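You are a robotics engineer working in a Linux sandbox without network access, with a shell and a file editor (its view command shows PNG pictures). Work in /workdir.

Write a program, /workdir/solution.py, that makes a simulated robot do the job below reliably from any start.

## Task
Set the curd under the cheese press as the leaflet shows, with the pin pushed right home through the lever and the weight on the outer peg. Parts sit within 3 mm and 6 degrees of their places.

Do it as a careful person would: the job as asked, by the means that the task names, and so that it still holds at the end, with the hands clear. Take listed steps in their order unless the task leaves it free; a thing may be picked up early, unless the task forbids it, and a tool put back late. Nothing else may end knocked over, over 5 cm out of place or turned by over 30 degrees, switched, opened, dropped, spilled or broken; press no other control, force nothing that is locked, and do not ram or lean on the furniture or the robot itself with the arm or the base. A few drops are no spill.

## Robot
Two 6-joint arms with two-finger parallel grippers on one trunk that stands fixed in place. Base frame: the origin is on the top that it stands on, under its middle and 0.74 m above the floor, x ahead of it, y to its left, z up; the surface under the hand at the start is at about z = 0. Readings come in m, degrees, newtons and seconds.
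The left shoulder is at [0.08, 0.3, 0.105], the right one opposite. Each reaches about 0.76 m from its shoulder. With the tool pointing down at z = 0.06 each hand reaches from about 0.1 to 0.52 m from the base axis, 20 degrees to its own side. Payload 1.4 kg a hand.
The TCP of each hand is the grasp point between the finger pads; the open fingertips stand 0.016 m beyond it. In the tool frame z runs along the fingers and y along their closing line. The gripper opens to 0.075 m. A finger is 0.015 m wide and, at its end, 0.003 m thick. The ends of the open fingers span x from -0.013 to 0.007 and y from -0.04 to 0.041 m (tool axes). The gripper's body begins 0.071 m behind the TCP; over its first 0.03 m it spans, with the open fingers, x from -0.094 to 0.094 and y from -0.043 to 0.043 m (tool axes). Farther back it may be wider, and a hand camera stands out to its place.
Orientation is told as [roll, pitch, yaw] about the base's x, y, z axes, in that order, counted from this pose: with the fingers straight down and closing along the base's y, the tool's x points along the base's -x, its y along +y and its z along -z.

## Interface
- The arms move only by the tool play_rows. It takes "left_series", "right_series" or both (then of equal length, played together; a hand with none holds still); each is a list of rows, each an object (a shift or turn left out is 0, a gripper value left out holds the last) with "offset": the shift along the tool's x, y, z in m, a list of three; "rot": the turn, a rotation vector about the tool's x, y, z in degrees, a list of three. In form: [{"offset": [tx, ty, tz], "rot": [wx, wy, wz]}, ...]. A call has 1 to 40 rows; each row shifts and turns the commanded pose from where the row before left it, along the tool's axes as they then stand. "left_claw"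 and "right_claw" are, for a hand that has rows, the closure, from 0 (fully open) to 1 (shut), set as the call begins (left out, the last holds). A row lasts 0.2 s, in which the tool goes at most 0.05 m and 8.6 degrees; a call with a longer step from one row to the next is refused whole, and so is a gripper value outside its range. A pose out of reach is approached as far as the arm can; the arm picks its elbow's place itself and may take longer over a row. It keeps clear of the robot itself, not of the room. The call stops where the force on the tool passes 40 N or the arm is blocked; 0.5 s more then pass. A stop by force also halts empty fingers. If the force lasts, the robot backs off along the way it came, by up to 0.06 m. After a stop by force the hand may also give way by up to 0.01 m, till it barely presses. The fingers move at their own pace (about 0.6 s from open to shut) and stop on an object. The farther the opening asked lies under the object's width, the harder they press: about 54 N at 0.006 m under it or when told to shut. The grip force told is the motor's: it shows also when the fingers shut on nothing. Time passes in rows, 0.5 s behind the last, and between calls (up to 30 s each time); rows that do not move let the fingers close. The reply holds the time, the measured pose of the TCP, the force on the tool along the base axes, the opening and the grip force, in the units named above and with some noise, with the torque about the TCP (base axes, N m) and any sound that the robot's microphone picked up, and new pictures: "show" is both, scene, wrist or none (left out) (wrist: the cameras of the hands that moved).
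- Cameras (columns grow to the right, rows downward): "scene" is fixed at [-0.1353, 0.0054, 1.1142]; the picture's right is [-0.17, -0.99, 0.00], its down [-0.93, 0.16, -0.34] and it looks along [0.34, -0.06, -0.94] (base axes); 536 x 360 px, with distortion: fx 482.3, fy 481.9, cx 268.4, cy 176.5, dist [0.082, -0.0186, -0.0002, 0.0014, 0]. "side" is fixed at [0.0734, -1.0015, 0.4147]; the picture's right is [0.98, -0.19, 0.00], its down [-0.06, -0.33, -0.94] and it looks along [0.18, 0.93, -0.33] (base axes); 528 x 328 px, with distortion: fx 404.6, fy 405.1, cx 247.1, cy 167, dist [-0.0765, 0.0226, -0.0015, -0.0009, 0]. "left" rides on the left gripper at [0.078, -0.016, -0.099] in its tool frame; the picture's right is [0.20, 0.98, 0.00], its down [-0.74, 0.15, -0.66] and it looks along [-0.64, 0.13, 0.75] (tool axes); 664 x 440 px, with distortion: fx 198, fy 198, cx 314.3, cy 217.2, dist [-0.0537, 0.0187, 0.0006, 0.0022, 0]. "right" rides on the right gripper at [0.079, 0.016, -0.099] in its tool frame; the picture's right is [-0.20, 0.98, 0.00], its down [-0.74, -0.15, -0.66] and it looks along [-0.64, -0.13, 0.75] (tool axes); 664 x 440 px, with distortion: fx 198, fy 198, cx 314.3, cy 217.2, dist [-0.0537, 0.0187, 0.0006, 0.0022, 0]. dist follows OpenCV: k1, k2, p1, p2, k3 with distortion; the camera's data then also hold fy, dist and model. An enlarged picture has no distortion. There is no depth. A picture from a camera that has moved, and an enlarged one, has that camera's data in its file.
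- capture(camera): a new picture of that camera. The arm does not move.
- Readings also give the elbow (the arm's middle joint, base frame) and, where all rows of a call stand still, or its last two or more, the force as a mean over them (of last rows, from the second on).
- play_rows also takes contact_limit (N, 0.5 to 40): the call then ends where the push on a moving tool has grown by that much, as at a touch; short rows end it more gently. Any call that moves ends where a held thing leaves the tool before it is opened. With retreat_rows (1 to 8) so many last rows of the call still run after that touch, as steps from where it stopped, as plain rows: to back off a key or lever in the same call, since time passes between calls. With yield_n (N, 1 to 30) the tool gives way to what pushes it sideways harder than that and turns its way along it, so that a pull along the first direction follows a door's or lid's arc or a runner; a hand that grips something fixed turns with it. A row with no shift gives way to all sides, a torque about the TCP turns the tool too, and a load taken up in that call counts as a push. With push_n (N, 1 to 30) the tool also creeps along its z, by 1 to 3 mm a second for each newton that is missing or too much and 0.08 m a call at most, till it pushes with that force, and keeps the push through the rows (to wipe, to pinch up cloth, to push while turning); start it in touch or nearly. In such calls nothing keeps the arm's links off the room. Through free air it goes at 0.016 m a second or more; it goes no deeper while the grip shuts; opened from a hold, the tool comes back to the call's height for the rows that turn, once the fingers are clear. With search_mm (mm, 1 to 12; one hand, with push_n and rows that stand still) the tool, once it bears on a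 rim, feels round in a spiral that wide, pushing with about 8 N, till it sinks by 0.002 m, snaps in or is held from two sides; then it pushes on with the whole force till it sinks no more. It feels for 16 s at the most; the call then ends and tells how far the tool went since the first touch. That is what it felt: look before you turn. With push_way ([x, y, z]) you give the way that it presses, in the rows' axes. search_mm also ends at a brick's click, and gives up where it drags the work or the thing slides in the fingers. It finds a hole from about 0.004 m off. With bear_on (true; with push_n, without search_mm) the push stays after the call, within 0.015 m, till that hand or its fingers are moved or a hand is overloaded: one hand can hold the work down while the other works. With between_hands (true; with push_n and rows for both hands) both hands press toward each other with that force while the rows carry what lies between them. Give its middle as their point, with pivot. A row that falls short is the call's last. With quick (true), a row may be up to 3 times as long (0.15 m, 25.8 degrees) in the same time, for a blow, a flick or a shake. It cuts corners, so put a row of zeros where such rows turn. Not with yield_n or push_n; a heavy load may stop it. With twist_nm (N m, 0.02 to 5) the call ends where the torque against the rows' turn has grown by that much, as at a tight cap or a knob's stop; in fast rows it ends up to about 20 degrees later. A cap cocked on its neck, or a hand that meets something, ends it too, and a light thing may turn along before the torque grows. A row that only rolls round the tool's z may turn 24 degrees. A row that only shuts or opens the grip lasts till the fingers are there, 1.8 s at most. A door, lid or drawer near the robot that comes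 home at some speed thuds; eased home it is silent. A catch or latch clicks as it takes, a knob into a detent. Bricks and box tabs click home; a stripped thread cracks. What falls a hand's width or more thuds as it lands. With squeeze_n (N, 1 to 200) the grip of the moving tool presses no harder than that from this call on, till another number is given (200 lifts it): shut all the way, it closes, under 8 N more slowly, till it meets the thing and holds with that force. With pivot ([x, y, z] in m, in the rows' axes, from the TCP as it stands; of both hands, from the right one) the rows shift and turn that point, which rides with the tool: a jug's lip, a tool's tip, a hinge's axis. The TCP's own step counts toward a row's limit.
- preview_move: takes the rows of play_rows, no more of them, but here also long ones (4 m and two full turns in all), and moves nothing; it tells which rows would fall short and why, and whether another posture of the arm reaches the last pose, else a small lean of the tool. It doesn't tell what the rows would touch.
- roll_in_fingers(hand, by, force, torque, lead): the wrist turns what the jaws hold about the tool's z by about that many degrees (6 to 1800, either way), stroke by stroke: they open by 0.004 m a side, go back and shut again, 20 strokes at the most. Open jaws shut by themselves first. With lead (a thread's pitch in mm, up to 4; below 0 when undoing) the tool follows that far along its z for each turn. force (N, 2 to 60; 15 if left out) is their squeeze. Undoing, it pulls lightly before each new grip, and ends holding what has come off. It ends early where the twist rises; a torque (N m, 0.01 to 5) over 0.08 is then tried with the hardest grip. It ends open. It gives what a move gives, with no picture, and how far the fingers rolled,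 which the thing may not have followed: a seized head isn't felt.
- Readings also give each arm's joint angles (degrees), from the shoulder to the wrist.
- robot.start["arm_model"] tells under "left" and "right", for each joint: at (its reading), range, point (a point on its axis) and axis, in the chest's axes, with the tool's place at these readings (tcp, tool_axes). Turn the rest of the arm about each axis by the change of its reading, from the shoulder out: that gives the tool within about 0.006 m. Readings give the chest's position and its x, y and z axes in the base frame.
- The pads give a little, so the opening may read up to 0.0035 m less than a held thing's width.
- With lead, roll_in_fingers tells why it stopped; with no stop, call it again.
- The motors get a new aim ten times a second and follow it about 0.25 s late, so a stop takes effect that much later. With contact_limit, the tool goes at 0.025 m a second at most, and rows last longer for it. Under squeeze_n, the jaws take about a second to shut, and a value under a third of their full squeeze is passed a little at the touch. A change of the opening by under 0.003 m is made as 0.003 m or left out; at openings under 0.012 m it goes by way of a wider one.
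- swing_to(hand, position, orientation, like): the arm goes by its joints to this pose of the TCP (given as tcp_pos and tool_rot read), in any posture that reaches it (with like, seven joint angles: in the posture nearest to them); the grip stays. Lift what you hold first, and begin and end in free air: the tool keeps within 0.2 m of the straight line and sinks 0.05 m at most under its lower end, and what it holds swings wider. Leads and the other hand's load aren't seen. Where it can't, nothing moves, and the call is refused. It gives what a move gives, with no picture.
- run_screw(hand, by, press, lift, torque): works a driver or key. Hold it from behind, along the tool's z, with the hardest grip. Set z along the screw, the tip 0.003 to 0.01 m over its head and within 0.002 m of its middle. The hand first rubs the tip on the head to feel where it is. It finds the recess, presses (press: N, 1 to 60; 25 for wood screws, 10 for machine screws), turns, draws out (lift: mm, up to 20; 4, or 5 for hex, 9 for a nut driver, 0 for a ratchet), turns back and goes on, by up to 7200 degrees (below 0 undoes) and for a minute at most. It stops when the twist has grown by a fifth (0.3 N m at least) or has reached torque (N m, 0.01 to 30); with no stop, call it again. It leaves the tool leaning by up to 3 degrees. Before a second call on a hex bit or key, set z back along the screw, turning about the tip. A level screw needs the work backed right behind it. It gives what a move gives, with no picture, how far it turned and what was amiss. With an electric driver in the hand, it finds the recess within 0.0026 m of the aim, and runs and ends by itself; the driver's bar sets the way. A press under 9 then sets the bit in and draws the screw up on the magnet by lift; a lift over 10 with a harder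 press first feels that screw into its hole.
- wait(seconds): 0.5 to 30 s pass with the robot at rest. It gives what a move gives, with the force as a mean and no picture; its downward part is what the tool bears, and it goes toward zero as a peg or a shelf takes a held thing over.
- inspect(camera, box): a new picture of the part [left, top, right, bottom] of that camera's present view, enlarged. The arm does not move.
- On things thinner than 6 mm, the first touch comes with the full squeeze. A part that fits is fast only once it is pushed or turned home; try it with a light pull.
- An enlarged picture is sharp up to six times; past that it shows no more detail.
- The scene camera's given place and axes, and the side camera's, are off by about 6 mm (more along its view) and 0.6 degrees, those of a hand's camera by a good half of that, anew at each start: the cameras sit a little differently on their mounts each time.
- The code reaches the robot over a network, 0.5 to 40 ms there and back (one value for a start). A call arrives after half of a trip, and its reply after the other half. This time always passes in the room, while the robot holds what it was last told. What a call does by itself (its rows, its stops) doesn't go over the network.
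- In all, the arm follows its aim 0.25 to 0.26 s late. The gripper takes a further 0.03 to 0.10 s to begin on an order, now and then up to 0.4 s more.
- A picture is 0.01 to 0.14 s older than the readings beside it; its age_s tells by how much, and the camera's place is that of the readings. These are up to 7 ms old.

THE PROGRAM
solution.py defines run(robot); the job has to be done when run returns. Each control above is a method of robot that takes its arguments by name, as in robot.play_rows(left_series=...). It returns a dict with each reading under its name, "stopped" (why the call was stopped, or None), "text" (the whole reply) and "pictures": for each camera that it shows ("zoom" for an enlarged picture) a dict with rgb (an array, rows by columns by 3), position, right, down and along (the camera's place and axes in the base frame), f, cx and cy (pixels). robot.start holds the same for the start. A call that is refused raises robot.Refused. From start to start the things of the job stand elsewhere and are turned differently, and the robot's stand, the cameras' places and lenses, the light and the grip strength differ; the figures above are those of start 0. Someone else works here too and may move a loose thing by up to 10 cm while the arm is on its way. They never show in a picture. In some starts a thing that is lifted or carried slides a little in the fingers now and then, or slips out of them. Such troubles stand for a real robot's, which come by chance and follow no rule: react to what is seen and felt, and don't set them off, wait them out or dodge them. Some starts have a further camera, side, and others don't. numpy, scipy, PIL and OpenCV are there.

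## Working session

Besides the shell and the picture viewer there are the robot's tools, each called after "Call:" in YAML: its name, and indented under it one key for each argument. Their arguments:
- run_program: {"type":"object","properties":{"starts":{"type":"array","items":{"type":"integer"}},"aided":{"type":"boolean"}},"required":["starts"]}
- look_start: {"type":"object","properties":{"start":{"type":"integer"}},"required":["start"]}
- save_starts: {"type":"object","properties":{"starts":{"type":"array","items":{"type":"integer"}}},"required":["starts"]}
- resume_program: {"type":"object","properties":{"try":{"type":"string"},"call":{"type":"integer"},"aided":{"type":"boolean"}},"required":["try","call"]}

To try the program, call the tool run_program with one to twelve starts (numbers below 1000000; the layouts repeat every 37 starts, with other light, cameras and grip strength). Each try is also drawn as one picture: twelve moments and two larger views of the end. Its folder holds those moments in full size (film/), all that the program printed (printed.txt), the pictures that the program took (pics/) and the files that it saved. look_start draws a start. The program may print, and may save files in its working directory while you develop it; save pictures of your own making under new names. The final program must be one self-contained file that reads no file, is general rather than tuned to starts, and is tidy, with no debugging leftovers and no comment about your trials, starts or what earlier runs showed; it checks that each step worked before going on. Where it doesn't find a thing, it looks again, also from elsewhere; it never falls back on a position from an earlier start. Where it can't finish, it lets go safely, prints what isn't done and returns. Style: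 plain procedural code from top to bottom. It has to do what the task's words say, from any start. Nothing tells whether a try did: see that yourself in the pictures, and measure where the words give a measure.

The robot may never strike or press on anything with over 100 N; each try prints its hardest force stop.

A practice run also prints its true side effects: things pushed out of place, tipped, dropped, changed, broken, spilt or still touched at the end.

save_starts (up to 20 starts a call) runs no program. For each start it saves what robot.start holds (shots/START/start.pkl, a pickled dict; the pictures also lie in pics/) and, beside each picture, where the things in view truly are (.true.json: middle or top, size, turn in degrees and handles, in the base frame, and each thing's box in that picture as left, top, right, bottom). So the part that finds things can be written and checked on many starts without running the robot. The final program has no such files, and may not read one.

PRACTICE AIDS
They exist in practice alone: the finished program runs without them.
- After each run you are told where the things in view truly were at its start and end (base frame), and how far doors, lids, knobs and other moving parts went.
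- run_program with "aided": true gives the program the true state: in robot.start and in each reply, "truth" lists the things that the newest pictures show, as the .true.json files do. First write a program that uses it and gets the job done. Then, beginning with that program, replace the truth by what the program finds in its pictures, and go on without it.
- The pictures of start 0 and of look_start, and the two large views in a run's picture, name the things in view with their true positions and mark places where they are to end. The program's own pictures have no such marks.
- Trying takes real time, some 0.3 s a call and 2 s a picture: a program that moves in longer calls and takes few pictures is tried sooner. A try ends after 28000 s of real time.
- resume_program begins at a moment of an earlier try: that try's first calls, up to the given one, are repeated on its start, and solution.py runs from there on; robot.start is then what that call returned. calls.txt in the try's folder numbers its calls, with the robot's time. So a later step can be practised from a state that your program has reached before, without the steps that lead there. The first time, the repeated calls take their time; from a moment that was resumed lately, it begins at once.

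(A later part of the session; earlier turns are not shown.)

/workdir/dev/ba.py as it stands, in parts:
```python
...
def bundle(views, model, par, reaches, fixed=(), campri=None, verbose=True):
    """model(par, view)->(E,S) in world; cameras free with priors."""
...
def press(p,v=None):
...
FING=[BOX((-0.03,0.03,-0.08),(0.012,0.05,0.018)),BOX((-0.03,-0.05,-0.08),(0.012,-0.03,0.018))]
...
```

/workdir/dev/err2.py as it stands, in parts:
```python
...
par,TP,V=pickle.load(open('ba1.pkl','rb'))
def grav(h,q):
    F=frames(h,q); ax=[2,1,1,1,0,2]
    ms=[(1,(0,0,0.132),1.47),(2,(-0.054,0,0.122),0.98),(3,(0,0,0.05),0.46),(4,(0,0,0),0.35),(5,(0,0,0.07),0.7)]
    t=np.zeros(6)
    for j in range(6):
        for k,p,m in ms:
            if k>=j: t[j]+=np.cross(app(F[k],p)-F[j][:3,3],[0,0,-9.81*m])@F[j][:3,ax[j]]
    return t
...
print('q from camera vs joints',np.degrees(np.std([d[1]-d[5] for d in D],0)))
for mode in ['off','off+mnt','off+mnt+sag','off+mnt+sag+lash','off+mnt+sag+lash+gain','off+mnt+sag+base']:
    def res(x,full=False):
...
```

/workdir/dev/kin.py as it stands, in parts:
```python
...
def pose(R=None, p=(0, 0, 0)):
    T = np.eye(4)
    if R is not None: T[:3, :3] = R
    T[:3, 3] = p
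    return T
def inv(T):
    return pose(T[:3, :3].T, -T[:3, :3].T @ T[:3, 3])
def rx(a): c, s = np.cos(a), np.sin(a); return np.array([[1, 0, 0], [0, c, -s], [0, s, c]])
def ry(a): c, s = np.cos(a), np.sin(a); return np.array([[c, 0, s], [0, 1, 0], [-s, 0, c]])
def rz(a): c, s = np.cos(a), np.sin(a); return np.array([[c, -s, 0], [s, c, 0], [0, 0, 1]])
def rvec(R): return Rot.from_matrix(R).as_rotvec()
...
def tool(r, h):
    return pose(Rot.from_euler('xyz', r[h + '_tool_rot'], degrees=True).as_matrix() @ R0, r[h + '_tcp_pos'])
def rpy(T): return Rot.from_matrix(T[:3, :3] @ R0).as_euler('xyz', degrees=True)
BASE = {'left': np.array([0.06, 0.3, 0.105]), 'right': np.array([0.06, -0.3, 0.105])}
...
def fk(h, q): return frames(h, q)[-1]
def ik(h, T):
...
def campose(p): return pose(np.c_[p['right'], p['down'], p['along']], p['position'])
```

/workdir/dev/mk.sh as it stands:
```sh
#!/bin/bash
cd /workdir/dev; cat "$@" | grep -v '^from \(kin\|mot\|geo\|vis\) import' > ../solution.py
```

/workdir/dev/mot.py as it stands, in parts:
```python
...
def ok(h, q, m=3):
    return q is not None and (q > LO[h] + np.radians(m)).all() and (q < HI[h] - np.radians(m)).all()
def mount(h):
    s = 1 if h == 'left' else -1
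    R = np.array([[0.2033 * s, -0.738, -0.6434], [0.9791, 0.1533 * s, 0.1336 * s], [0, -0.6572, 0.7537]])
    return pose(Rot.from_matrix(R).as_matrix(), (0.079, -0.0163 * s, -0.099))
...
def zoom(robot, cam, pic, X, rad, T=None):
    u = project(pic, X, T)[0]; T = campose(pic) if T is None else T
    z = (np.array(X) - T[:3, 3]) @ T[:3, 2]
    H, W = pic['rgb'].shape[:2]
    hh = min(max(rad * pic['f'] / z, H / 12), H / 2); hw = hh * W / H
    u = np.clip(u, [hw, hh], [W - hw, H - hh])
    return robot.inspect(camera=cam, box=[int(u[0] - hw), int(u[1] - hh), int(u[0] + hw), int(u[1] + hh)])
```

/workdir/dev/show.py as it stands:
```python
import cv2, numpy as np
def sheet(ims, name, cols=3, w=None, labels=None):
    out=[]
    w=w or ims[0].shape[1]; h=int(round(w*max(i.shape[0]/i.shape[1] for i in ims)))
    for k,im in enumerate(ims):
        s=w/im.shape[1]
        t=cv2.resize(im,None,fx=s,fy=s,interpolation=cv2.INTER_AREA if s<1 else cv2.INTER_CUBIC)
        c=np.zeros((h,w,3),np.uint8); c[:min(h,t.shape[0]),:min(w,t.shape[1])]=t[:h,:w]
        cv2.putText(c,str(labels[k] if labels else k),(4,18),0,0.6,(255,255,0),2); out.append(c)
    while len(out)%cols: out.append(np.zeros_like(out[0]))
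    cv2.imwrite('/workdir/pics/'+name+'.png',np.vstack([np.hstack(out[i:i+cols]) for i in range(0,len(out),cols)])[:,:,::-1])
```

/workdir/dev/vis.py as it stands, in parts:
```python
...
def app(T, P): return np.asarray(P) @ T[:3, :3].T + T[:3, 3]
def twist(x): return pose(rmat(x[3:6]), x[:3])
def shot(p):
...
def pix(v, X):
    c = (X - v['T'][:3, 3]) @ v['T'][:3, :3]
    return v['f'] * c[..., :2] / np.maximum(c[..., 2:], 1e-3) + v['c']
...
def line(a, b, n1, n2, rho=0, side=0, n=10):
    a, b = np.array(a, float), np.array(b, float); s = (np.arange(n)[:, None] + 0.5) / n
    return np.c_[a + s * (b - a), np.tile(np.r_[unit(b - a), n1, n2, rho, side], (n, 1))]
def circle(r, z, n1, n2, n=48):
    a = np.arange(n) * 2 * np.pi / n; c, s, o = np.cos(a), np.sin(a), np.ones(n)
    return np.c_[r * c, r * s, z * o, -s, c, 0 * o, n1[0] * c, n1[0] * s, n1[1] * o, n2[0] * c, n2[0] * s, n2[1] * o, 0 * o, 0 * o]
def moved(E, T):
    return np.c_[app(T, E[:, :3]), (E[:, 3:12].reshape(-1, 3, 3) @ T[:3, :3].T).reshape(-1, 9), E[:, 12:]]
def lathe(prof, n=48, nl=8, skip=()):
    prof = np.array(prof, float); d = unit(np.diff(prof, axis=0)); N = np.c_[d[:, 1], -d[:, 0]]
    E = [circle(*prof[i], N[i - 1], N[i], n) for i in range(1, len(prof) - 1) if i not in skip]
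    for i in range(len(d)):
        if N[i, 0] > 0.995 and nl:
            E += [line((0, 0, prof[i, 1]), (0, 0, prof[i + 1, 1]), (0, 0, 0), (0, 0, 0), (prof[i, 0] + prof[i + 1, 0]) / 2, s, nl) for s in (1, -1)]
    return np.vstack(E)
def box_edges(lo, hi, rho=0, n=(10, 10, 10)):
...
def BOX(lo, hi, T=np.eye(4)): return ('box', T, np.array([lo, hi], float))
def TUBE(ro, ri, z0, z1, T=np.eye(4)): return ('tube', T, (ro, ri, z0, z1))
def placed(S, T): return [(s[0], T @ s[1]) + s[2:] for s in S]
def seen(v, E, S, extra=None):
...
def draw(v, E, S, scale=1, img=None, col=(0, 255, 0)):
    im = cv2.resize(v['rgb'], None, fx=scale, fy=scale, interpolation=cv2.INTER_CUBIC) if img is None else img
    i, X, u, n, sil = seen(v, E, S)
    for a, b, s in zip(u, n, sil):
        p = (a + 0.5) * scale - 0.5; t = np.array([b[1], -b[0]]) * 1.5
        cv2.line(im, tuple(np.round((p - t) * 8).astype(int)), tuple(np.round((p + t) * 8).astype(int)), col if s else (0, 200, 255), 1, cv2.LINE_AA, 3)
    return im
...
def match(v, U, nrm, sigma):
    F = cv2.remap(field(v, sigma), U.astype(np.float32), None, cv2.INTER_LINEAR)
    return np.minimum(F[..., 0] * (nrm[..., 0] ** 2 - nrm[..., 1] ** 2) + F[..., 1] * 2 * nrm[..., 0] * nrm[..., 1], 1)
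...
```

```bash
cd /workdir/dev; cat > e3.py <<'EOF'
from mot import *
def run(robot):
    log=[]; h='right'
    off=np.radians([-0.42,0.18,0.35,1.48,2.15,-1.22])
    def go(T):
        T=fk(h,ik(h,T)-off)
        return robot.swing_to(hand=h,position=T[:3,3].tolist(),orientation=rpy(T).tolist())
    c=robot.start['pictures']['side']['position']
    for claw in (0,1):
      for k,(p,mode) in enumerate([((0.35,-0.4,0.16),'y'),((0.2,-0.55,0.2),'x'),((0.3,-0.5,0.16),'-x'),((0.25,-0.55,0.2),'z')]):
        p=np.array(p); d=p+[0,0,0.06]-c; d/=np.linalg.norm(d)
        side=np.cross(d,[0,0,1]); side/=np.linalg.norm(side); dn=np.cross(d,side)
        R={'y':np.c_[-side,d,dn],'x':np.c_[d,side,dn],'-x':np.c_[-d,-side,dn],'z':np.c_[dn,side,-d]}[mode]
        T=pose(R,p); q=ik(h,T); print(mode,np.linalg.det(R),None if q is None else np.degrees(q).round())
        if not ok(h,q): continue
        go(T)
        r=robot.play_rows(right_series=[{}]*5,right_claw=claw,show='wrist')
        log.append((mode,claw,r,zoom(robot,'side',robot.start['pictures']['side'],p-0.07*R[:,2],0.11)))
    pickle.dump((robot.start,log),open('log.pkl','wb'))
EOF
./mk.sh kin.py mot.py e3.py; python3 - <<'EOF'
from mot import *
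np.set_printoptions(precision=5,suppress=True,linewidth=170)
st,log=pickle.load(open('../runs/005_start8/log.pkl','rb'))
for h in ('left','right'):
    M=[inv(tool(l[2],h))@campose(l[2]['pictures'][h]) for l in log if l[0]==h]
    for s in range(20):
        s=pickle.load(open(f'../shots/{s}/start.pkl','rb')); M.append(inv(tool(s,h))@campose(s['pictures'][h]))
    M=np.array(M); R=Rot.from_matrix(M[:,:3,:3])
    print(M[:,:3,3].mean(0),M[:,:3,3].std(0),R.mean().as_matrix().ravel(),np.degrees((R*R.mean().inv()).as_rotvec().std(0)),R.mean().as_euler('xyz',degrees=True))
EOF
```

```text
[ 0.07907 -0.0165  -0.0988 ] [0.00034 0.00027 0.00025] [ 0.20294 -0.73843 -0.64306  0.97919  0.15328  0.13301  0.00035 -0.65667  0.75417] [0.04666 0.04528 0.04518] [-41.04678  -0.02009  78.29116]
[ 0.07905  0.01619 -0.09923] [0.00029 0.00027 0.00017] [-0.20298 -0.7386  -0.64285  0.97918 -0.15309 -0.13329  0.00004 -0.65653  0.7543 ] [0.04996 0.04721 0.06196] [-41.03552  -0.00209 101.71152]
```

Call:
run_program:
  starts: [8]

```text
start 8: the program ran to its end; ended at 13 s after 12 calls; force stops 0; side effects: none; picture: runs/006_start8/film.png
truly, at the start (base frame, m): whey dish middle [0.425, 0.091, 0.011], turned 168.0 degrees; cheese mould middle [0.361, 0.232, 0.035], turned 133.0 degrees; cheese curd middle [0.252, 0.223, 0.024], turned 126.0 degrees; wooden follower middle [0.314, -0.404, 0.018], turned -28.0 degrees; push rod middle [0.416, -0.127, 0.022], turned -67.0 degrees; press lever middle [0.445, -0.297, 0.035], turned -90.0 degrees; pivot pin middle [0.289, -0.217, 0.01], turned 177.0 degrees; iron weight middle [0.328, -0.315, 0.023], turned -113.0 degrees; lever rest middle [0.445, -0.3, 0.007], turned -90.0 degrees; curd slate middle [0.275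, 0.345, 0.004], turned -90.0 degrees; rod rest middle [0.255, -0.315, 0.01], turned -90.0 degrees; pin rest middle [0.247, -0.223, 0.014], turned -99.0 degrees; ripening cheese middle [0.65, -0.365, 0.034], turned -90.0 degrees; ripening cheese middle [0.65, -0.44, 0.034], turned -90.0 degrees; ripening slats middle [0.65, -0.44, 0.007], turned -90.0 degrees; leaflet middle [0.63, 0.08, 0.133], turned -87.0 degrees
truly, at the end (base frame, m): whey dish middle [0.425, 0.091, 0.011], turned 168.0 degrees; cheese mould middle [0.361, 0.232, 0.035], turned 133.0 degrees; cheese curd middle [0.252, 0.223, 0.024], turned 126.0 degrees; wooden follower middle [0.314, -0.404, 0.018], turned -28.0 degrees; push rod middle [0.416, -0.127, 0.022], turned -67.0 degrees; press lever middle [0.445, -0.297, 0.035], turned -90.0 degrees; pivot pin middle [0.289, -0.217, 0.01], turned 177.0 degrees; iron weight middle [0.328, -0.315, 0.023], turned -113.0 degrees; curd slate middle [0.275, 0.345, 0.004], turned -90.0 degrees; rod rest middle [0.255, -0.315, 0.01], turned -90.0 degrees; lever rest middle [0.445, -0.3, 0.007], turned -90.0 degrees; pin rest middle [0.247, -0.223, 0.014], turned -99.0 degrees; leaflet middle [0.63, 0.08, 0.133], turned -87.0 degrees; ripening cheese middle [0.65, -0.515, 0.034], turned -90.0 degrees; ripening cheese middle [0.65, -0.44, 0.034], turned -90.0 degrees; ripening slats middle [0.65, -0.44, 0.007], turned -90.0 degrees
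y 0.9999999999999998 [-12.  22.  72.  92.  18.  18.]
x 0.9999999999999999 [-57.  -1.  88.  79.  18.  51.]
-x 0.9999999999999999 [-20.  10.  93.  81.  22. -80.]
z 1.0000000000000002 [ -20.   35.  126.  182.   68. -109.]
y 0.9999999999999998 [-12.  22.  72.  92.  18.  18.]
x 0.9999999999999999 [-57.  -1.  88.  79.  18.  51.]
-x 0.9999999999999999 [-20.  10.  93.  81.  22. -80.]
z 1.0000000000000002 [ -20.   35.  126.  182.   68. -109.]
```

```bash
cd /workdir/dev; sed -i "s/        T=pose(R,p); q=ik/        if mode=='y': R=R@ry(-0.35); p=p+[0.03,0,0]\n        T=pose(R,p); q=ik/; s/p-0.07\*R\[:,2\],0.11/p-0.08*R[:,2],0.13/" e3.py; ./mk.sh kin.py mot.py e3.py
```

```text
(no output)
```

Call:
run_program:
  starts: [8]

```text
start 8: the program ran to its end; ended at 18 s after 18 calls; force stops 0; side effects: none; picture: runs/007_start8/film.png
truly, at the start (base frame, m): whey dish middle [0.425, 0.091, 0.011], turned 168.0 degrees; cheese mould middle [0.361, 0.232, 0.035], turned 133.0 degrees; cheese curd middle [0.252, 0.223, 0.024], turned 126.0 degrees; wooden follower middle [0.314, -0.404, 0.018], turned -28.0 degrees; push rod middle [0.416, -0.127, 0.022], turned -67.0 degrees; press lever middle [0.445, -0.297, 0.035], turned -90.0 degrees; pivot pin middle [0.289, -0.217, 0.01], turned 177.0 degrees; iron weight middle [0.328, -0.315, 0.023], turned -113.0 degrees; lever rest middle [0.445, -0.3, 0.007], turned -90.0 degrees; curd slate middle [0.275, 0.345, 0.004], turned -90.0 degrees; rod rest middle [0.255, -0.315, 0.01], turned -90.0 degrees; pin rest middle [0.247, -0.223, 0.014], turned -99.0 degrees; ripening cheese middle [0.65, -0.365, 0.034], turned -90.0 degrees; ripening cheese middle [0.65, -0.44, 0.034], turned -90.0 degrees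; ripening slats middle [0.65, -0.44, 0.007], turned -90.0 degrees; leaflet middle [0.63, 0.08, 0.133], turned -87.0 degrees
truly, at the end (base frame, m): whey dish middle [0.425, 0.091, 0.011], turned 168.0 degrees; cheese mould middle [0.361, 0.232, 0.035], turned 133.0 degrees; cheese curd middle [0.252, 0.223, 0.024], turned 126.0 degrees; wooden follower middle [0.314, -0.404, 0.018], turned -28.0 degrees; push rod middle [0.416, -0.127, 0.022], turned -67.0 degrees; press lever middle [0.445, -0.297, 0.035], turned -90.0 degrees; pivot pin middle [0.289, -0.217, 0.01], turned 177.0 degrees; iron weight middle [0.328, -0.315, 0.023], turned -113.0 degrees; curd slate middle [0.275, 0.345, 0.004], turned -90.0 degrees; rod rest middle [0.255, -0.315, 0.01], turned -90.0 degrees; lever rest middle [0.445, -0.3, 0.007], turned -90.0 degrees; pin rest middle [0.247, -0.223, 0.014], turned -99.0 degrees; leaflet middle [0.63, 0.08, 0.133], turned -87.0 degrees; ripening cheese middle [0.65, -0.515, 0.034], turned -90.0 degrees; ripening cheese middle [0.65, -0.44, 0.034], turned -90.0 degrees; ripening slats middle [0.65, -0.44, 0.007], turned -90.0 degrees
y 0.9999999999999998 [-8. 11. 86. 70. 24. 15.]
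x 0.9999999999999999 [-57.  -1.  88.  79.  18.  51.]
-x 0.9999999999999999 [-20.  10.  93.  81.  22. -80.]
z 1.0000000000000002 [ -20.   35.  126.  182.   68. -109.]
y 0.9999999999999998 [-8. 11. 86. 70. 24. 15.]
x 0.9999999999999999 [-57.  -1.  88.  79.  18.  51.]
-x 0.9999999999999999 [-20.  10.  93.  81.  22. -80.]
z 1.0000000000000002 [ -20.   35.  126.  182.   68. -109.]
```

```bash
cd /workdir/dev; cat > gr.py <<'EOF'
from vis import *
from mot import *
from show import *
import glob
st,log=pickle.load(open(sorted(glob.glob('../runs/*/log.pkl'))[-1],'rb'))
off=np.radians([-0.42,0.18,0.35,1.48,2.15,-1.22]); h='right'
ims=[]
for mode,claw,r,z in log:
    v=shot(z['pictures']['zoom']); T=fk(h,ik(h,tool(r,h))+off)
    a,b=np.meshgrid(np.arange(-0.13,0.13,0.0005),np.arange(-0.26,0.04,0.0005))
    P=np.stack([a,0*a-0.0*claw,b],-1) if mode=='y' else np.stack([0*a,a,b],-1)
    im=cv2.remap(v['rgb'],pix(v,app(T,P)).astype(np.float32),None,cv2.INTER_CUBIC)
    im=(255*(im/255)**0.6).astype(np.uint8)
    for k in range(-120,130,20): im[::3,int(k*2+260)]=(0,255,0); cv2.putText(im,str(k),(k*2+250,595),0,0.35,(255,255,0))
    for k in range(-240,40,20): im[int(k*2+520),::3]=(0,255,0); cv2.putText(im,str(k),(0,k*2+520),0,0.35,(255,255,0))
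    print(mode,claw,app(inv(T),v['T'][:3,3]).round(3),r['right_finger_gap'])
    if (mode,claw) in (('y',1),('x',0),('x',1)): ims.append(im)
sheet(ims,'a',3)
EOF
python3 gr.py
```

```text
y 0 [ 0.008 -0.639 -0.061] 0.0749
x 0 [-0.427 -0.003 -0.054] 0.0749
-x 0 [ 0.526 -0.002 -0.058] 0.0749
y 1 [ 0.007 -0.639 -0.059] 0.0
x 1 [-0.427 -0.004 -0.053] 0.0
-x 1 [ 0.526 -0.005 -0.058] 0.0
```

View /workdir/pics/a.png

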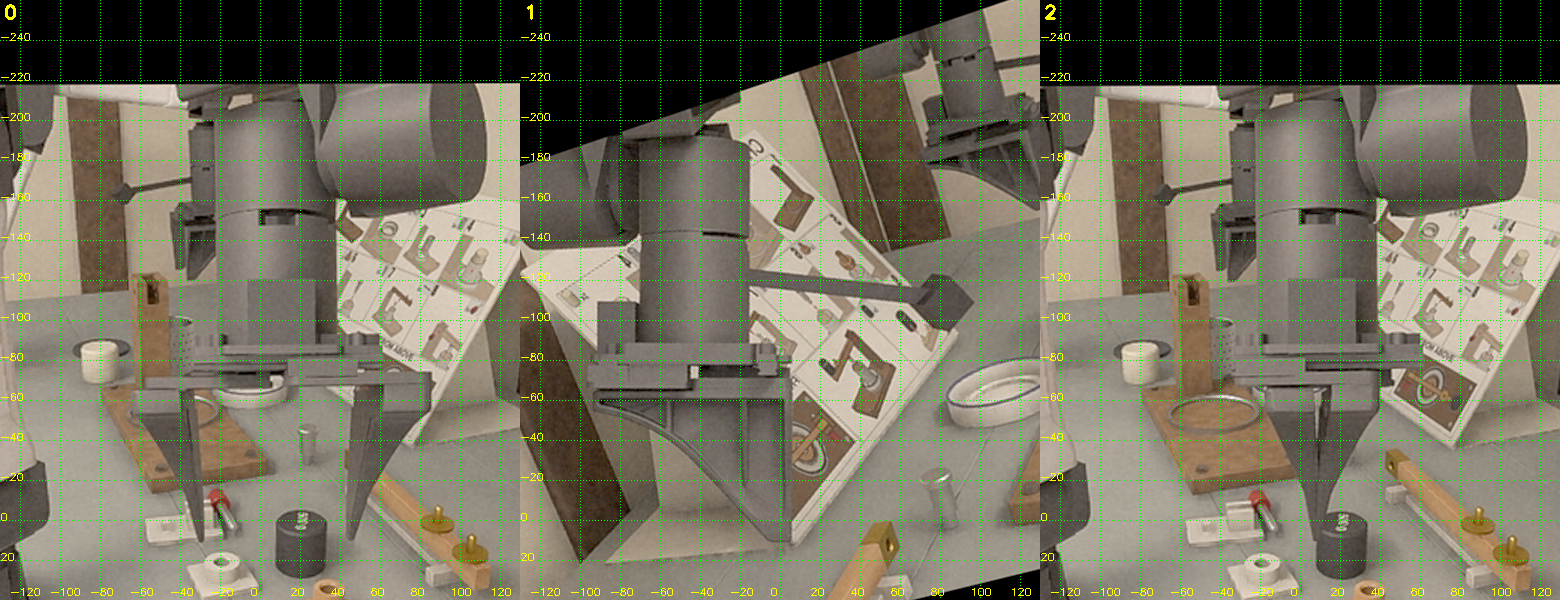

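```bash
cd /workdir/dev; cat > gr2.py <<'EOF'
from vis import *
from mot import *
from show import *
st,log=pickle.load(open('../runs/007_start8/log.pkl','rb'))
off=np.radians([-0.42,0.18,0.35,1.48,2.15,-1.22]); h='right'
ims=[]
for mode,claw,r,z in log:
    v=shot(z['pictures']['zoom']); T=fk(h,ik(h,tool(r,h))+off)
    a,b=np.meshgrid(np.arange(-0.1,0.03,0.00025) if mode=='y' else np.arange(-0.05,0.08,0.00025),np.arange(-0.09,0.03,0.00025))
    P=np.stack([a-0.001,0*a,b-0.005],-1) if mode=='y' else np.stack([0*a,(a+0.0085 if mode=='x' else a+0.005),b-0.005],-1)
    im=cv2.remap(v['rgb'],pix(v,app(T,P)).astype(np.float32),None,cv2.INTER_CUBIC)
    im=(255*(im/255)**0.6).astype(np.uint8); a0=a[0,0]*1000
    for k in range(int(a0),int(a0)+130,10): im[::3,int((k-a0)*4)]=(0,255,0); cv2.putText(im,str(k),(int((k-a0)*4)-10,475),0,0.35,(255,255,0))
    for k in range(-80,30,10): im[int(k*4+360),::3]=(0,255,0); cv2.putText(im,str(k),(0,k*4+360),0,0.35,(255,255,0))
    if (mode,claw) in (('y',1),('-x',0),('-x',1)): ims.append(im)
sheet(ims,'a',3)
EOF
python3 gr2.py
```

```text
(no output)
```

View /workdir/pics/a.png

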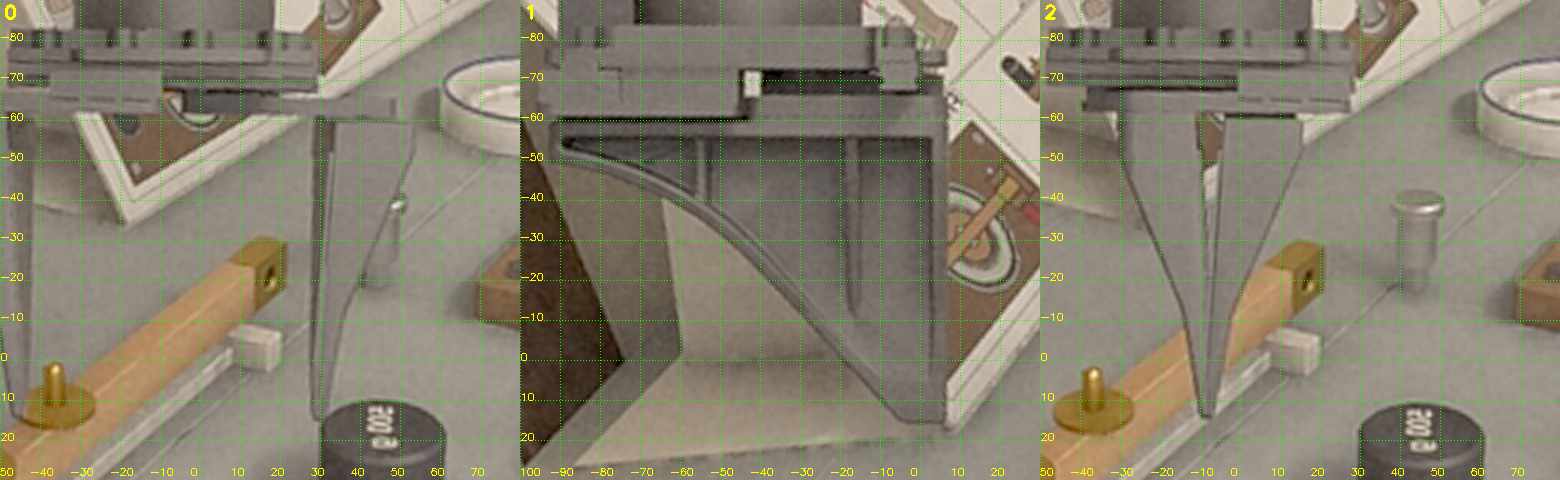

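```bash
cd /workdir/dev; cat > ba2.py <<'EOF'
from ba import *
from mot import mount
import io,contextlib,sys
with contextlib.redirect_stdout(io.StringIO()):
    src=open('err2.py').read().replace("for mode in ['off','off+mnt','off+mnt+sag','off+mnt+sag+lash','off+mnt+sag+lash+gain','off+mnt+sag+base']","for mode in ['off+mnt+sag']")
    exec(src)
W=pose(None,(0.3,0,0))@pose(rz(x[2]),(x[0],x[1],0))@pose(None,(-0.3,0,0))
known={k:W@T for k,T,_,q in V}; TPw=W@TP
views=[]
for k,l in enumerate(log):
    if k==0 or k==12 or k in (5,6,8): continue
    v=shot(l[3]['pictures']['zoom']); v['k']=k; h=l[0]; v['pri']=(0.0004,0.002); v['occ']=[]
    if h in BASE:
        y=x[3+(h=='right')*36:]; q=ik(h,v['read']@inv(mount(h))); A=fk(h,q+y[:6]+y[12:18]*grav(h,q))
        v['T']=A@mount(h)@twist(y[6:12]); v['occ']=placed(FING,A)
    if k in known: v['T']=known[k]; v['pri']=(0.0002,0.001)
    if k==3: v['T']=known[1].copy(); v['pri']=(0.0005,0.001)
    if k==7: v['pri']=(0.006,0.012)
    v['occ']+=placed(press(par)[1],TPw)
    v['T0']=v['T'].copy(); views.append(v)
pickle.dump((views,par,TPw),open('views8.pkl','wb'))
print(TPw[:3,3]*1000,np.degrees(rvec(TPw[:3,:3])))
EOF
python3 ba2.py; cat > ba3.py <<'EOF'
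from ba import *
import sys
views,pp,TPw=pickle.load(open('views8.pkl','rb'))
def at(p): return pose(rz(p.get('ang',0)),(p['x'],p['y'],0))
def W(f): 
    def m(p,v=None):
        E,S=f(p); return moved(E,at(p)),placed(S,at(p))
    return m
e=3e-4
def dish(p): return lathe([(0,0),(p['r0'],0),(p['r'],p['h']),(p['ri'],p['h']),(p['ri'],p['fl']),(p['a'],p['fl']),(p['a'],p['ah']),(p['b'],p['ah']),(p['c'],p['ch']),(p['c'],p['fl']),(0,p['fl'])],skip=(4,)),[TUBE(p['r0']-e,p['ri']+e,0,p['h']-e),TUBE(p['a']-e,p['b']+e,0,p['ah']-e),TUBE(p['ri'],0,0,p['fl']-e)]
def mould(p): return lathe([(0,0),(p['r'],0),(p['r'],p['h']),(p['ri'],p['h']),(p['ri'],p['fl']),(0,p['fl'])]),[TUBE(p['r']-e,p['ri']+e,0,p['h']-e),TUBE(p['ri'],0,0,p['fl']-e)]
def puck(p): return lathe([(0,0),(p['r']-p['c0'],0),(p['r'],p['c0']),(p['r'],p['h']-p['c1']),(p['r']-p['c2'],p['h']),(0,p['h'])]),[TUBE(p['r']-e,0,p['c0'],p['h']-p['c1']),TUBE(p['r']-p['c2']-e,0,0,p['h']-e)]
def foll(p): return lathe([(0,0),(p['r']-p['c0'],0),(p['r'],p['c0']),(p['r'],p['d']-p['c1']),(p['r']-p['c1'],p['d']),(p['b'],p['d']),(p['b'],p['h']),(p['o'],p['h']),(p['i'],p['h']-p['c2']),(p['i'],p['fl']),(0,p['fl'])],skip=(5,)),[TUBE(p['r']-e,0,p['c0'],p['d']-p['c1']),TUBE(p['b']-e,p['o']+e,0,p['h']-e),TUBE(p['o'],p['i']+e,0,p['h']-p['c2'])]
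def rod(p): return lathe([(0,0),(p['a']-p['c0'],0),(p['a'],p['c0']),(p['a'],p['ah']),(p['b'],p['ah']),(p['b'],p['bh']),(p['r'],p['bh2']),(p['r'],p['h']-p['c1']),(p['r']-p['c1'],p['h']),(0,p['h'])],24,skip=(3,5)),[TUBE(p['a']-e,0,p['c0'],p['ah']),TUBE(p['b']-e,0,p['ah'],p['bh2']),TUBE(p['r']-e,0,p['bh2'],p['h']-p['c1'])]
def pin(p):
    E=lathe([(0,-p['hl']),(p['r']-p['c'],-p['hl']),(p['r'],p['c']-p['hl']),(p['r'],-p['c1']),(p['r']-p['c1'],0),(p['s'],0),(p['s'],p['l']-p['tl']),(p['t'],p['l']),(0,p['l'])],24,skip=(6,))
    E=np.vstack([E]+[line((0,s*p['s'],p['l']-p['tl']),(0,s*p['t'],p['l']),(-1,s,0),(1,s*0.01,0),n=6) for s in(1,-1)])
    S=[TUBE(p['r']-e,0,p['c']-p['hl'],-p['c1']),TUBE(p['r']-p['c']-e,0,e-p['hl'],-e),TUBE(p['s']-e,0,0,p['l']-p['tl'])]
    T=pose(ry(np.pi/2+p['ang2']),(0,0,p['z'])); return moved(E,T),placed(S,T)
def lever(p):
    z0,z1=p['z0'],p['z1']; w=p['w']
    E=[box_edges((p['x0'],-w,z0),(p['x1'],w,z1),0,(6,3,4)),box_edges((p['x1'],-p['w2'],z0),(p['x2'],p['w2'],z1),p['rr'],(30,0,0)),box_edges((p['x2']-0.01,-p['w2'],z0),(p['x2'],p['w2'],z1),p['rr'],(0,3,4))]
    S=[BOX((p['x0']+e,-w+e,z0+e),(p['x1'],w-e,z1-e)),BOX((p['x1'],-w+2*e,z0+2*e),(p['x2']-2*e,w-2*e,z1-2*e))]
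    for s in(1,-1): E.append(moved(circle(p['hr'],w,(0,1),(-0.7,0.7),20),pose(rx(-s*np.pi/2),(0,0,p['hz']))))
    for k in('p1','p2'):
        T=pose(None,(p[k],0,0)); E.append(moved(lathe([(0,z1),(p['dr'],z1),(p['dr'],p['dz']),(p['pr'],p['dz']),(p['pr'],p['pz']-p['pc']),(p['pt'],p['pz']),(0,p['pz'])],24,5,skip=(3,4)),T))
        S+=[TUBE(p['dr']-e,0,z1+e,p['dz']-e,T),TUBE(p['pr']-e,0,z1,p['pz']-p['pc'],T)]
    return np.vstack(E),S
mm=lambda **k:{a:(b/1000 if 'ang' not in a else np.radians(b)) for a,b in k.items()}
J={'dish':(dish,mm(x=425,y=91,r0=49.5,r=50,h=22,ri=47.5,fl=3,a=35,ah=8,b=32,c=30.7,ch=6),()),
'mould':(mould,mm(x=361,y=232,r=30,h=70,ri=27.5,fl=2),()),
'curd':(puck,mm(x=252,y=223,r=25.3,h=48,c0=3,c1=3,c2=3),()),
'weight':(puck,mm(x=328,y=-315,r=22.5,h=45,c0=1,c1=2,c2=2),()),
'foll':(foll,mm(x=314,y=-404,r=26,c0=2,d=12,c1=1,b=11,h=36,o=7,i=6,c2=1,fl=20),('fl',)),
'rod':(rod,mm(x=416,y=-127,a=5.5,c0=1,ah=14,b=8.5,bh=38,bh2=38,r=12,h=44,c1=1),('bh',)),
'pin':(pin,mm(x=289,y=-203.5,ang=-93,ang2=0,z=10,hl=20,r=10,c=1.5,c1=1,s=4,l=47,tl=5,t=2),()),
'lever':(lever,mm(x=445,y=-189,ang=-90,x0=-14.5,x1=14.5,x2=230,w=7,w2=7,z0=14,z1=36,rr=1.5,hr=5.5,hz=25,p1=165,p2=215,dr=15,dz=39,pr=3.5,pz=55,pc=3,pt=1.5),())}
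ims=[]
for nm in sys.argv[1:]:
    f,p,fx=J[nm]; m=W(f); E,S=m(p)
    V=[]
    for v in views:
        i,X,u,n,sil=seen(v,E,S+v['occ']); sc=np.linalg.norm(v['T'][:3,3]-E[:,:3].mean(0))/v['f']
        if len(i)>0.6*len(seen(v,E,S)[0]) and len(i)>25 and sc<0.0011 and v['k']!=7: V.append((sc,dict(v)))
    V=[v for _,v in sorted(V,key=lambda a:a[0])][:14]
    print(nm,[v['k'] for v in V])
    bundle(V,m,p,[16,12,10,8,6],fixed=[k for k in p if k not in('x','y','ang')],verbose=False)
    bundle(V,m,p,[8,6,6,5,4,4,3,3,2,2],fixed=fx)
    E,S=m(p)
    for v in V[:(3 if nm=='lever' else 1)]:
        u=seen(v,E,S)[2]; a=np.maximum(u.min(0)-12,0).astype(int); b=(u.max(0)+12).astype(int); s=max(1,int(np.ceil(min(520/(b-a)[0],400/(b-a)[1]))))
        im=draw(v,E,S+v['occ'],s)[a[1]*s:b[1]*s,a[0]*s:b[0]*s]; k=min(520/im.shape[1],400/im.shape[0]); im=cv2.resize(im,None,fx=k,fy=k,interpolation=cv2.INTER_AREA)
        c=np.zeros((400,520,3),np.uint8); c[:im.shape[0],:im.shape[1]]=im[:400,:520]; ims.append(c)
sheet(ims[:9],'a',3)
EOF
python3 ba3.py dish mould curd weight foll rod pin lever
```

```text
[299.77   9.93   0.  ] [ -0.    -0.   -91.06]
dish [9, 2, 23, 28, 31, 14, 22, 16, 18, 27, 34, 20, 26, 54]
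x=426.48(0.20) y=86.48(0.17) r0=50.24(0.13) r=48.75(0.06) h=20.15(0.18) ri=48.04(0.06) fl=3.53(0.20) a=35.69(0.04) ah=4.96(0.20) b=32.52(0.05) c=32.25(0.04) ch=3.89(0.21)
inl [0.44 0.39 0.6  0.66 0.66 0.59 0.54 0.64 0.55 0.62 0.54 0.57 0.59 0.56]
mould [10, 2, 21, 19, 29, 13, 17, 1, 32, 59]
x=363.21(0.21) y=227.25(0.17) r=28.28(0.06) h=69.81(0.12) ri=28.23(0.07) fl=-1.21(0.16)
inl [0.53 0.35 0.57 0.66 0.52 0.52 0.45 0.52 0.51 0.59]
curd [10, 11, 2, 34, 21, 19, 13, 17, 1, 52, 59, 43, 63, 50]
x=255.50(0.18) y=219.27(0.16) r=25.22(0.04) h=47.84(0.25) c0=3.09(0.30) c1=4.38(0.15) c2=2.18(0.04)
inl [0.84 0.69 0.93 0.94 0.91 0.93 0.92 0.88 0.83 0.98 1.   0.92 0.97 0.89]
weight [41, 39, 36]
x=327.73(0.69) y=-315.25(0.41) r=22.51(0.17) h=45.16(0.96) c0=0.25(1.34) c1=1.27(0.29) c2=1.89(0.10)
inl [0.11 0.04 0.05]
foll [42, 41, 36]
x=312.94(0.41) y=-403.56(0.44) r=25.56(0.13) c0=4.91(0.75) d=12.08(0.60) c1=1.19(0.13) b=11.10(0.10) h=37.28(0.56) o=6.53(0.09) i=5.95(0.11) c2=2.09(0.60)
inl [0.16 0.18 0.47]
rod [35, 40, 54, 57, 64, 53, 43, 62, 55, 61, 45, 56, 63, 49]
x=412.80(0.47) y=-133.80(0.14) a=8.30(0.09) c0=4.48(0.55) ah=14.25(0.50) b=8.81(0.06) bh2=42.22(0.44) r=10.98(0.04) h=44.44(0.43) c1=0.05(0.05)
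inl [0.05 0.21 0.56 0.58 1.   0.6  0.57 0.69 0.6  0.58 0.62 0.71 0.58 0.86]
pin [40, 39, 1, 34, 21, 19]
x=285.61(0.32) y=-207.11(0.40) ang=-92.12(0.25) ang2=-0.61(0.29) z=11.09(0.43) hl=19.58(0.25) r=9.36(0.06) c=1.28(0.15) c1=-0.18(0.15) s=3.22(0.07) l=45.80(0.19) tl=1.72(0.38) t=1.44(0.35)
inl [0.38 0.24 0.88 0.98 0.94 0.94]
lever [38, 37, 35, 40, 36, 1, 52, 63]
x=442.17(0.61) y=-188.45(0.27) ang=-90.26(0.15) x0=-12.85(0.49) x1=13.27(0.21) x2=228.15(0.78) w=6.91(0.10) w2=7.85(0.43) z0=11.94(0.49) z1=34.15(0.44) rr=2.35(0.61) hr=5.82(0.07) hz=23.90(0.48) p1=166.01(0.50) p2=215.94(0.67) dr=13.14(0.16) dz=39.07(0.44) pr=2.62(0.10) pz=56.36(0.39) pc=3.00(5.00) pt=0.20(0.07)
inl [0.32 0.68 0.39 0.68 0.6  0.55 0.64 0.63]
```

View /workdir/pics/a.png

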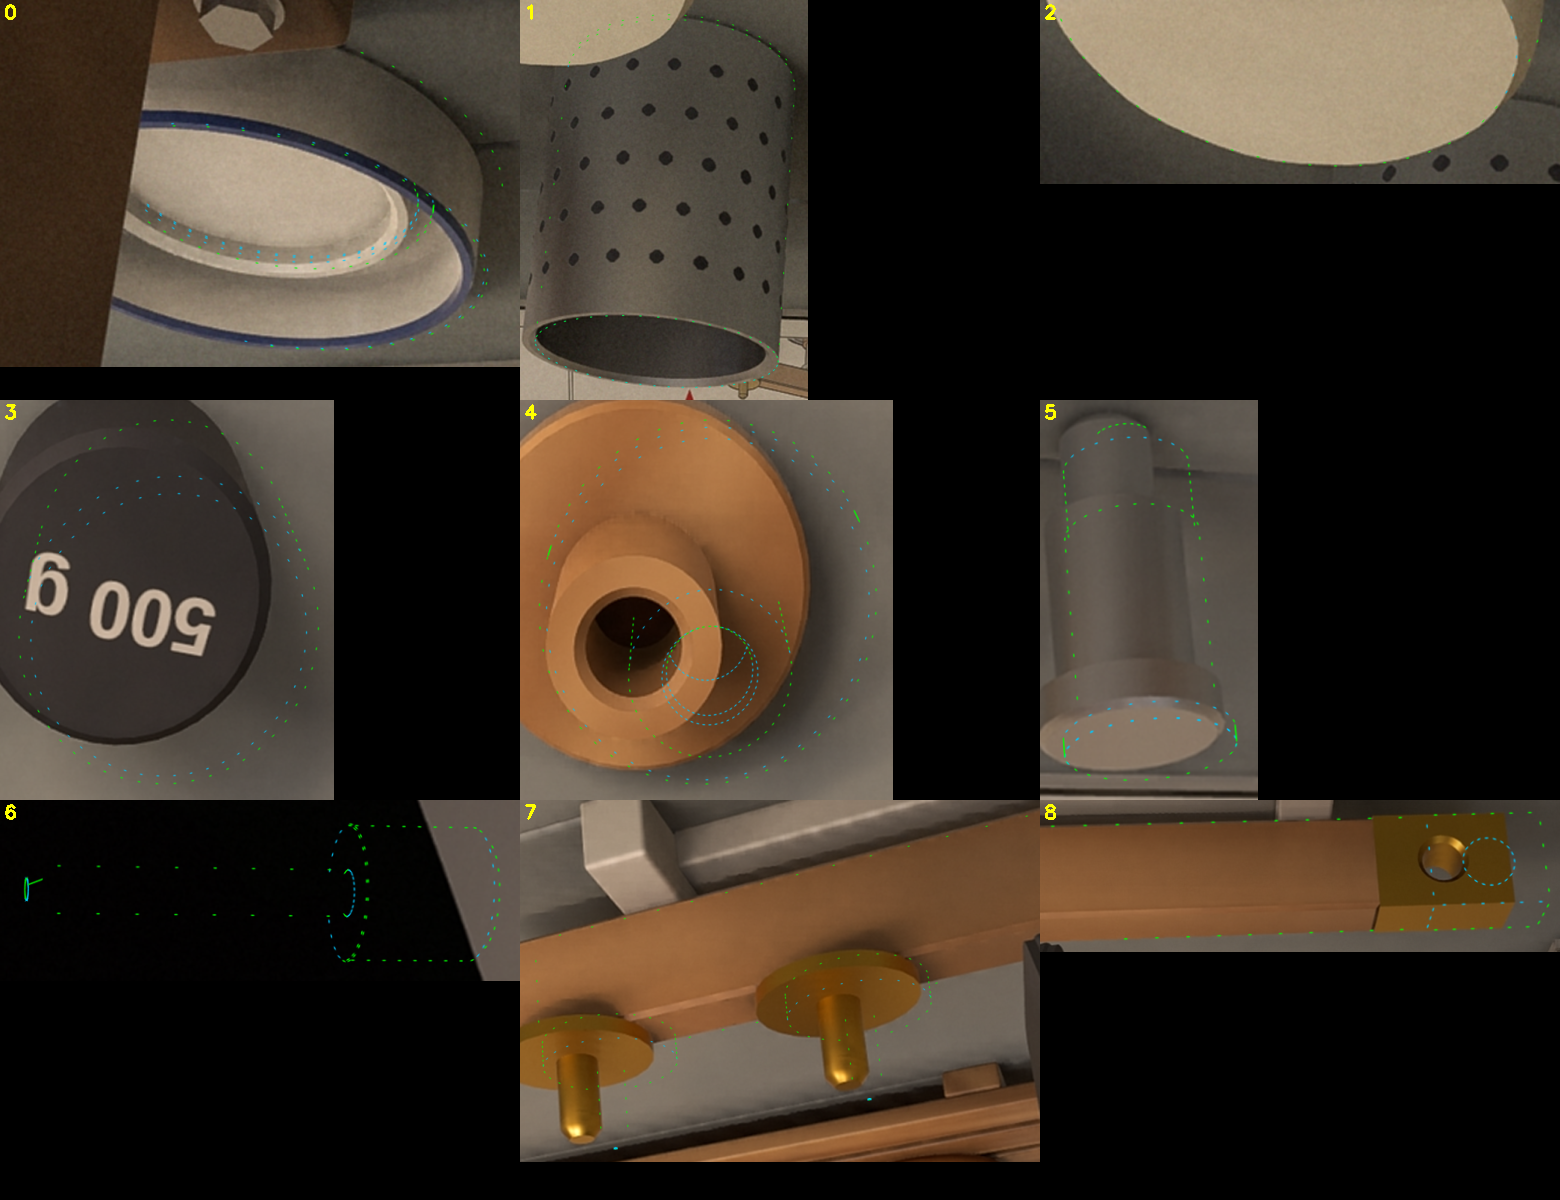

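```bash
cd /workdir/dev; python3 - <<'EOF'
s=open('ba3.py').read()
s=s.replace("v['k']!=7:","v['k'] not in (7,40) and not (nm=='curd' and v['k']==10):")
s=s.replace("    bundle(V,m,p,[16,12,10,8,6],","""    g=np.stack(np.meshgrid(np.arange(-14,14,0.5),np.arange(-14,14,0.5),[0]),-1).reshape(-1,3)/1000; tot=0; each=[]
    for v in V:
        i,X,u,n,sil=seen(v,E,S+v['occ']); sc=np.linalg.norm(v['T'][:3,3]-E[:,:3].mean(0))/v['f']
        each.append(match(v,pix(v,X+g[:,None]),n,max(1.0,round(0.0005/sc))).mean(1)); tot=tot+each[-1]
    b=g[tot.argmax()]; p['x']+=b[0]; p['y']+=b[1]
    for v,a in zip(V,each):
        d=g[(a-((g-b)**2).sum(1)/0.008**2).argmax()]-b; v['T']=pose(None,-d)@v['T']; v['pri']=(0.001,0.002); print((d[:2]*1000).round(1),end='')
    print()
    bundle(V,m,p,[6,5,4],""").replace("[8,6,6,5,4,4,3,3,2,2]","[5,5,4,4,3,3,2,2]")
open('ba3.py','w').write(s)
EOF
python3 ba3.py dish mould curd weight foll rod pin lever | sed 's/  */ /g'
```

```text
dish [9, 2, 23, 28, 31, 14, 22, 16, 18, 27, 34, 20, 26, 54]
[-1. 0.5][ 0. -0.5][0. 0.][0. 0.][0. 0.][0. 0.][0.5 0. ][0. 0.][0. 0.][0.5 0. ][0.5 0. ][ 0.5 -0.5][0. 0.5][0.5 0.5]
x=427.50(0.42) y=83.60(0.36) r0=50.25(0.08) r=49.76(0.07) h=20.30(0.11) ri=47.28(0.07) fl=2.32(0.13) a=34.70(0.04) ah=8.28(0.11) b=31.05(0.07) c=30.72(0.06) ch=6.72(0.13)
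inl [0.8 0.96 0.88 0.89 0.91 0.84 0.92 0.9 0.87 0.81 0.83 0.84 0.89 0.94]
mould [10, 2, 21, 19, 29, 13, 17, 1, 32, 59]
[-1.5 1. ][ 0. -0.5][0. 0.5][0.5 0. ][ 0. -0.5][0. 0.][0. 0.5][0. 0.5][-1. 0.5][ 0.5 -1. ]
x=364.31(0.50) y=226.06(0.43) r=29.91(0.06) h=68.89(0.14) ri=26.84(0.06) fl=0.09(0.52)
inl [0.74 0.71 0.69 0.86 0.67 0.85 0.58 0.64 0.6 0.68]
curd [11, 2, 34, 21, 19, 13, 17, 1, 52, 59, 43, 63, 50, 64]
[-0.5 0.5][0.5 0. ][0.5 0. ][0.5 0. ][0.5 0. ][0. 0.][0. 0.][-0.5 0. ][0. 0.][0. 0.][-0.5 0. ][0. 0.][0. 0.][-0.5 0. ]
x=255.50(0.41) y=219.19(0.43) r=25.23(0.05) h=47.80(0.51) c0=3.10(0.60) c1=3.92(0.14) c2=2.21(0.04)
inl [0.77 1. 0.94 0.95 0.93 0.96 1. 0.83 0.98 0.97 0.92 0.97 0.89 0.81]
weight [41, 39, 36]
[-0.5 0.5][ 0. -0.5][0. 0.5]
x=320.47(1.00) y=-321.07(0.75) r=22.32(0.22) h=45.11(1.51) c0=1.98(1.89) c1=2.09(0.08) c2=1.97(0.04)
inl [1. 0.93 1. ]
foll [42, 41, 36]
[-0.5 -1. ][0. 0.5][0.5 0. ]
x=305.25(0.67) y=-409.39(0.72) r=26.00(0.12) c0=2.73(0.60) d=12.92(0.55) c1=1.04(0.04) b=11.94(0.06) h=35.48(0.50) o=6.58(0.04) i=6.56(0.04) c2=0.18(0.20)
inl [0.83 0.9 1. ]
rod [35, 54, 57, 64, 53, 43, 62, 55, 61, 45, 56, 63, 49, 1]
[-1.5 -2. ][0. 0.][0. 0.][ 0.5 -0.5][0. 0.][0. 0.][0. 0.][0. 0.5][0. 0.5][0. 0.][0. 0.][0. 0.][0. 0.5][0. 0.5]
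x=413.88(0.51) y=-134.03(0.34) a=5.92(0.05) c0=0.68(0.34) ah=13.21(0.29) b=9.00(0.04) bh2=37.18(0.26) r=11.90(0.03) h=43.23(0.26) c1=0.98(0.05)
inl [0.86 0.7 0.74 0.93 0.79 0.65 0.78 0.62 0.61 0.78 0.65 0.56 0.87 0.78]
pin [39, 1, 34, 21, 19]
[-1.5 -0.5][0. 1.][0.5 0.5][0. 0.5][0. 1.]
x=285.58(0.71) y=-210.25(0.91) ang=-93.09(0.18) ang2=-1.66(0.36) z=9.46(1.04) hl=19.99(0.13) r=9.48(0.06) c=1.22(0.13) c1=0.05(0.11) s=3.39(0.09) l=46.67(0.28) tl=5.59(0.73) t=2.13(0.18)
inl [0.64 0.94 0.93 0.96 0.93]
lever [38, 37, 35, 36, 1, 52, 63]
[-2. 3.5][-1. -1.][-0.5 -1. ][-1.5 0. ][1.5 1.5][1.5 1. ][1.5 1. ]
x=439.51(1.11) y=-197.80(0.51) ang=-90.32(0.14) x0=-14.61(0.10) x1=15.10(0.12) x2=231.29(1.17) w=6.89(0.08) w2=7.83(0.45) z0=13.42(0.83) z1=35.39(0.74) rr=2.40(0.60) hr=5.51(0.05) hz=24.13(0.79) p1=165.44(0.85) p2=213.98(1.07) dr=14.92(0.09) dz=38.49(0.73) pr=3.84(0.06) pz=54.68(0.67) pc=3.00(5.00) pt=2.35(0.10)
inl [0.54 1. 1. 0.73 0.85 0.85 0.78]
```

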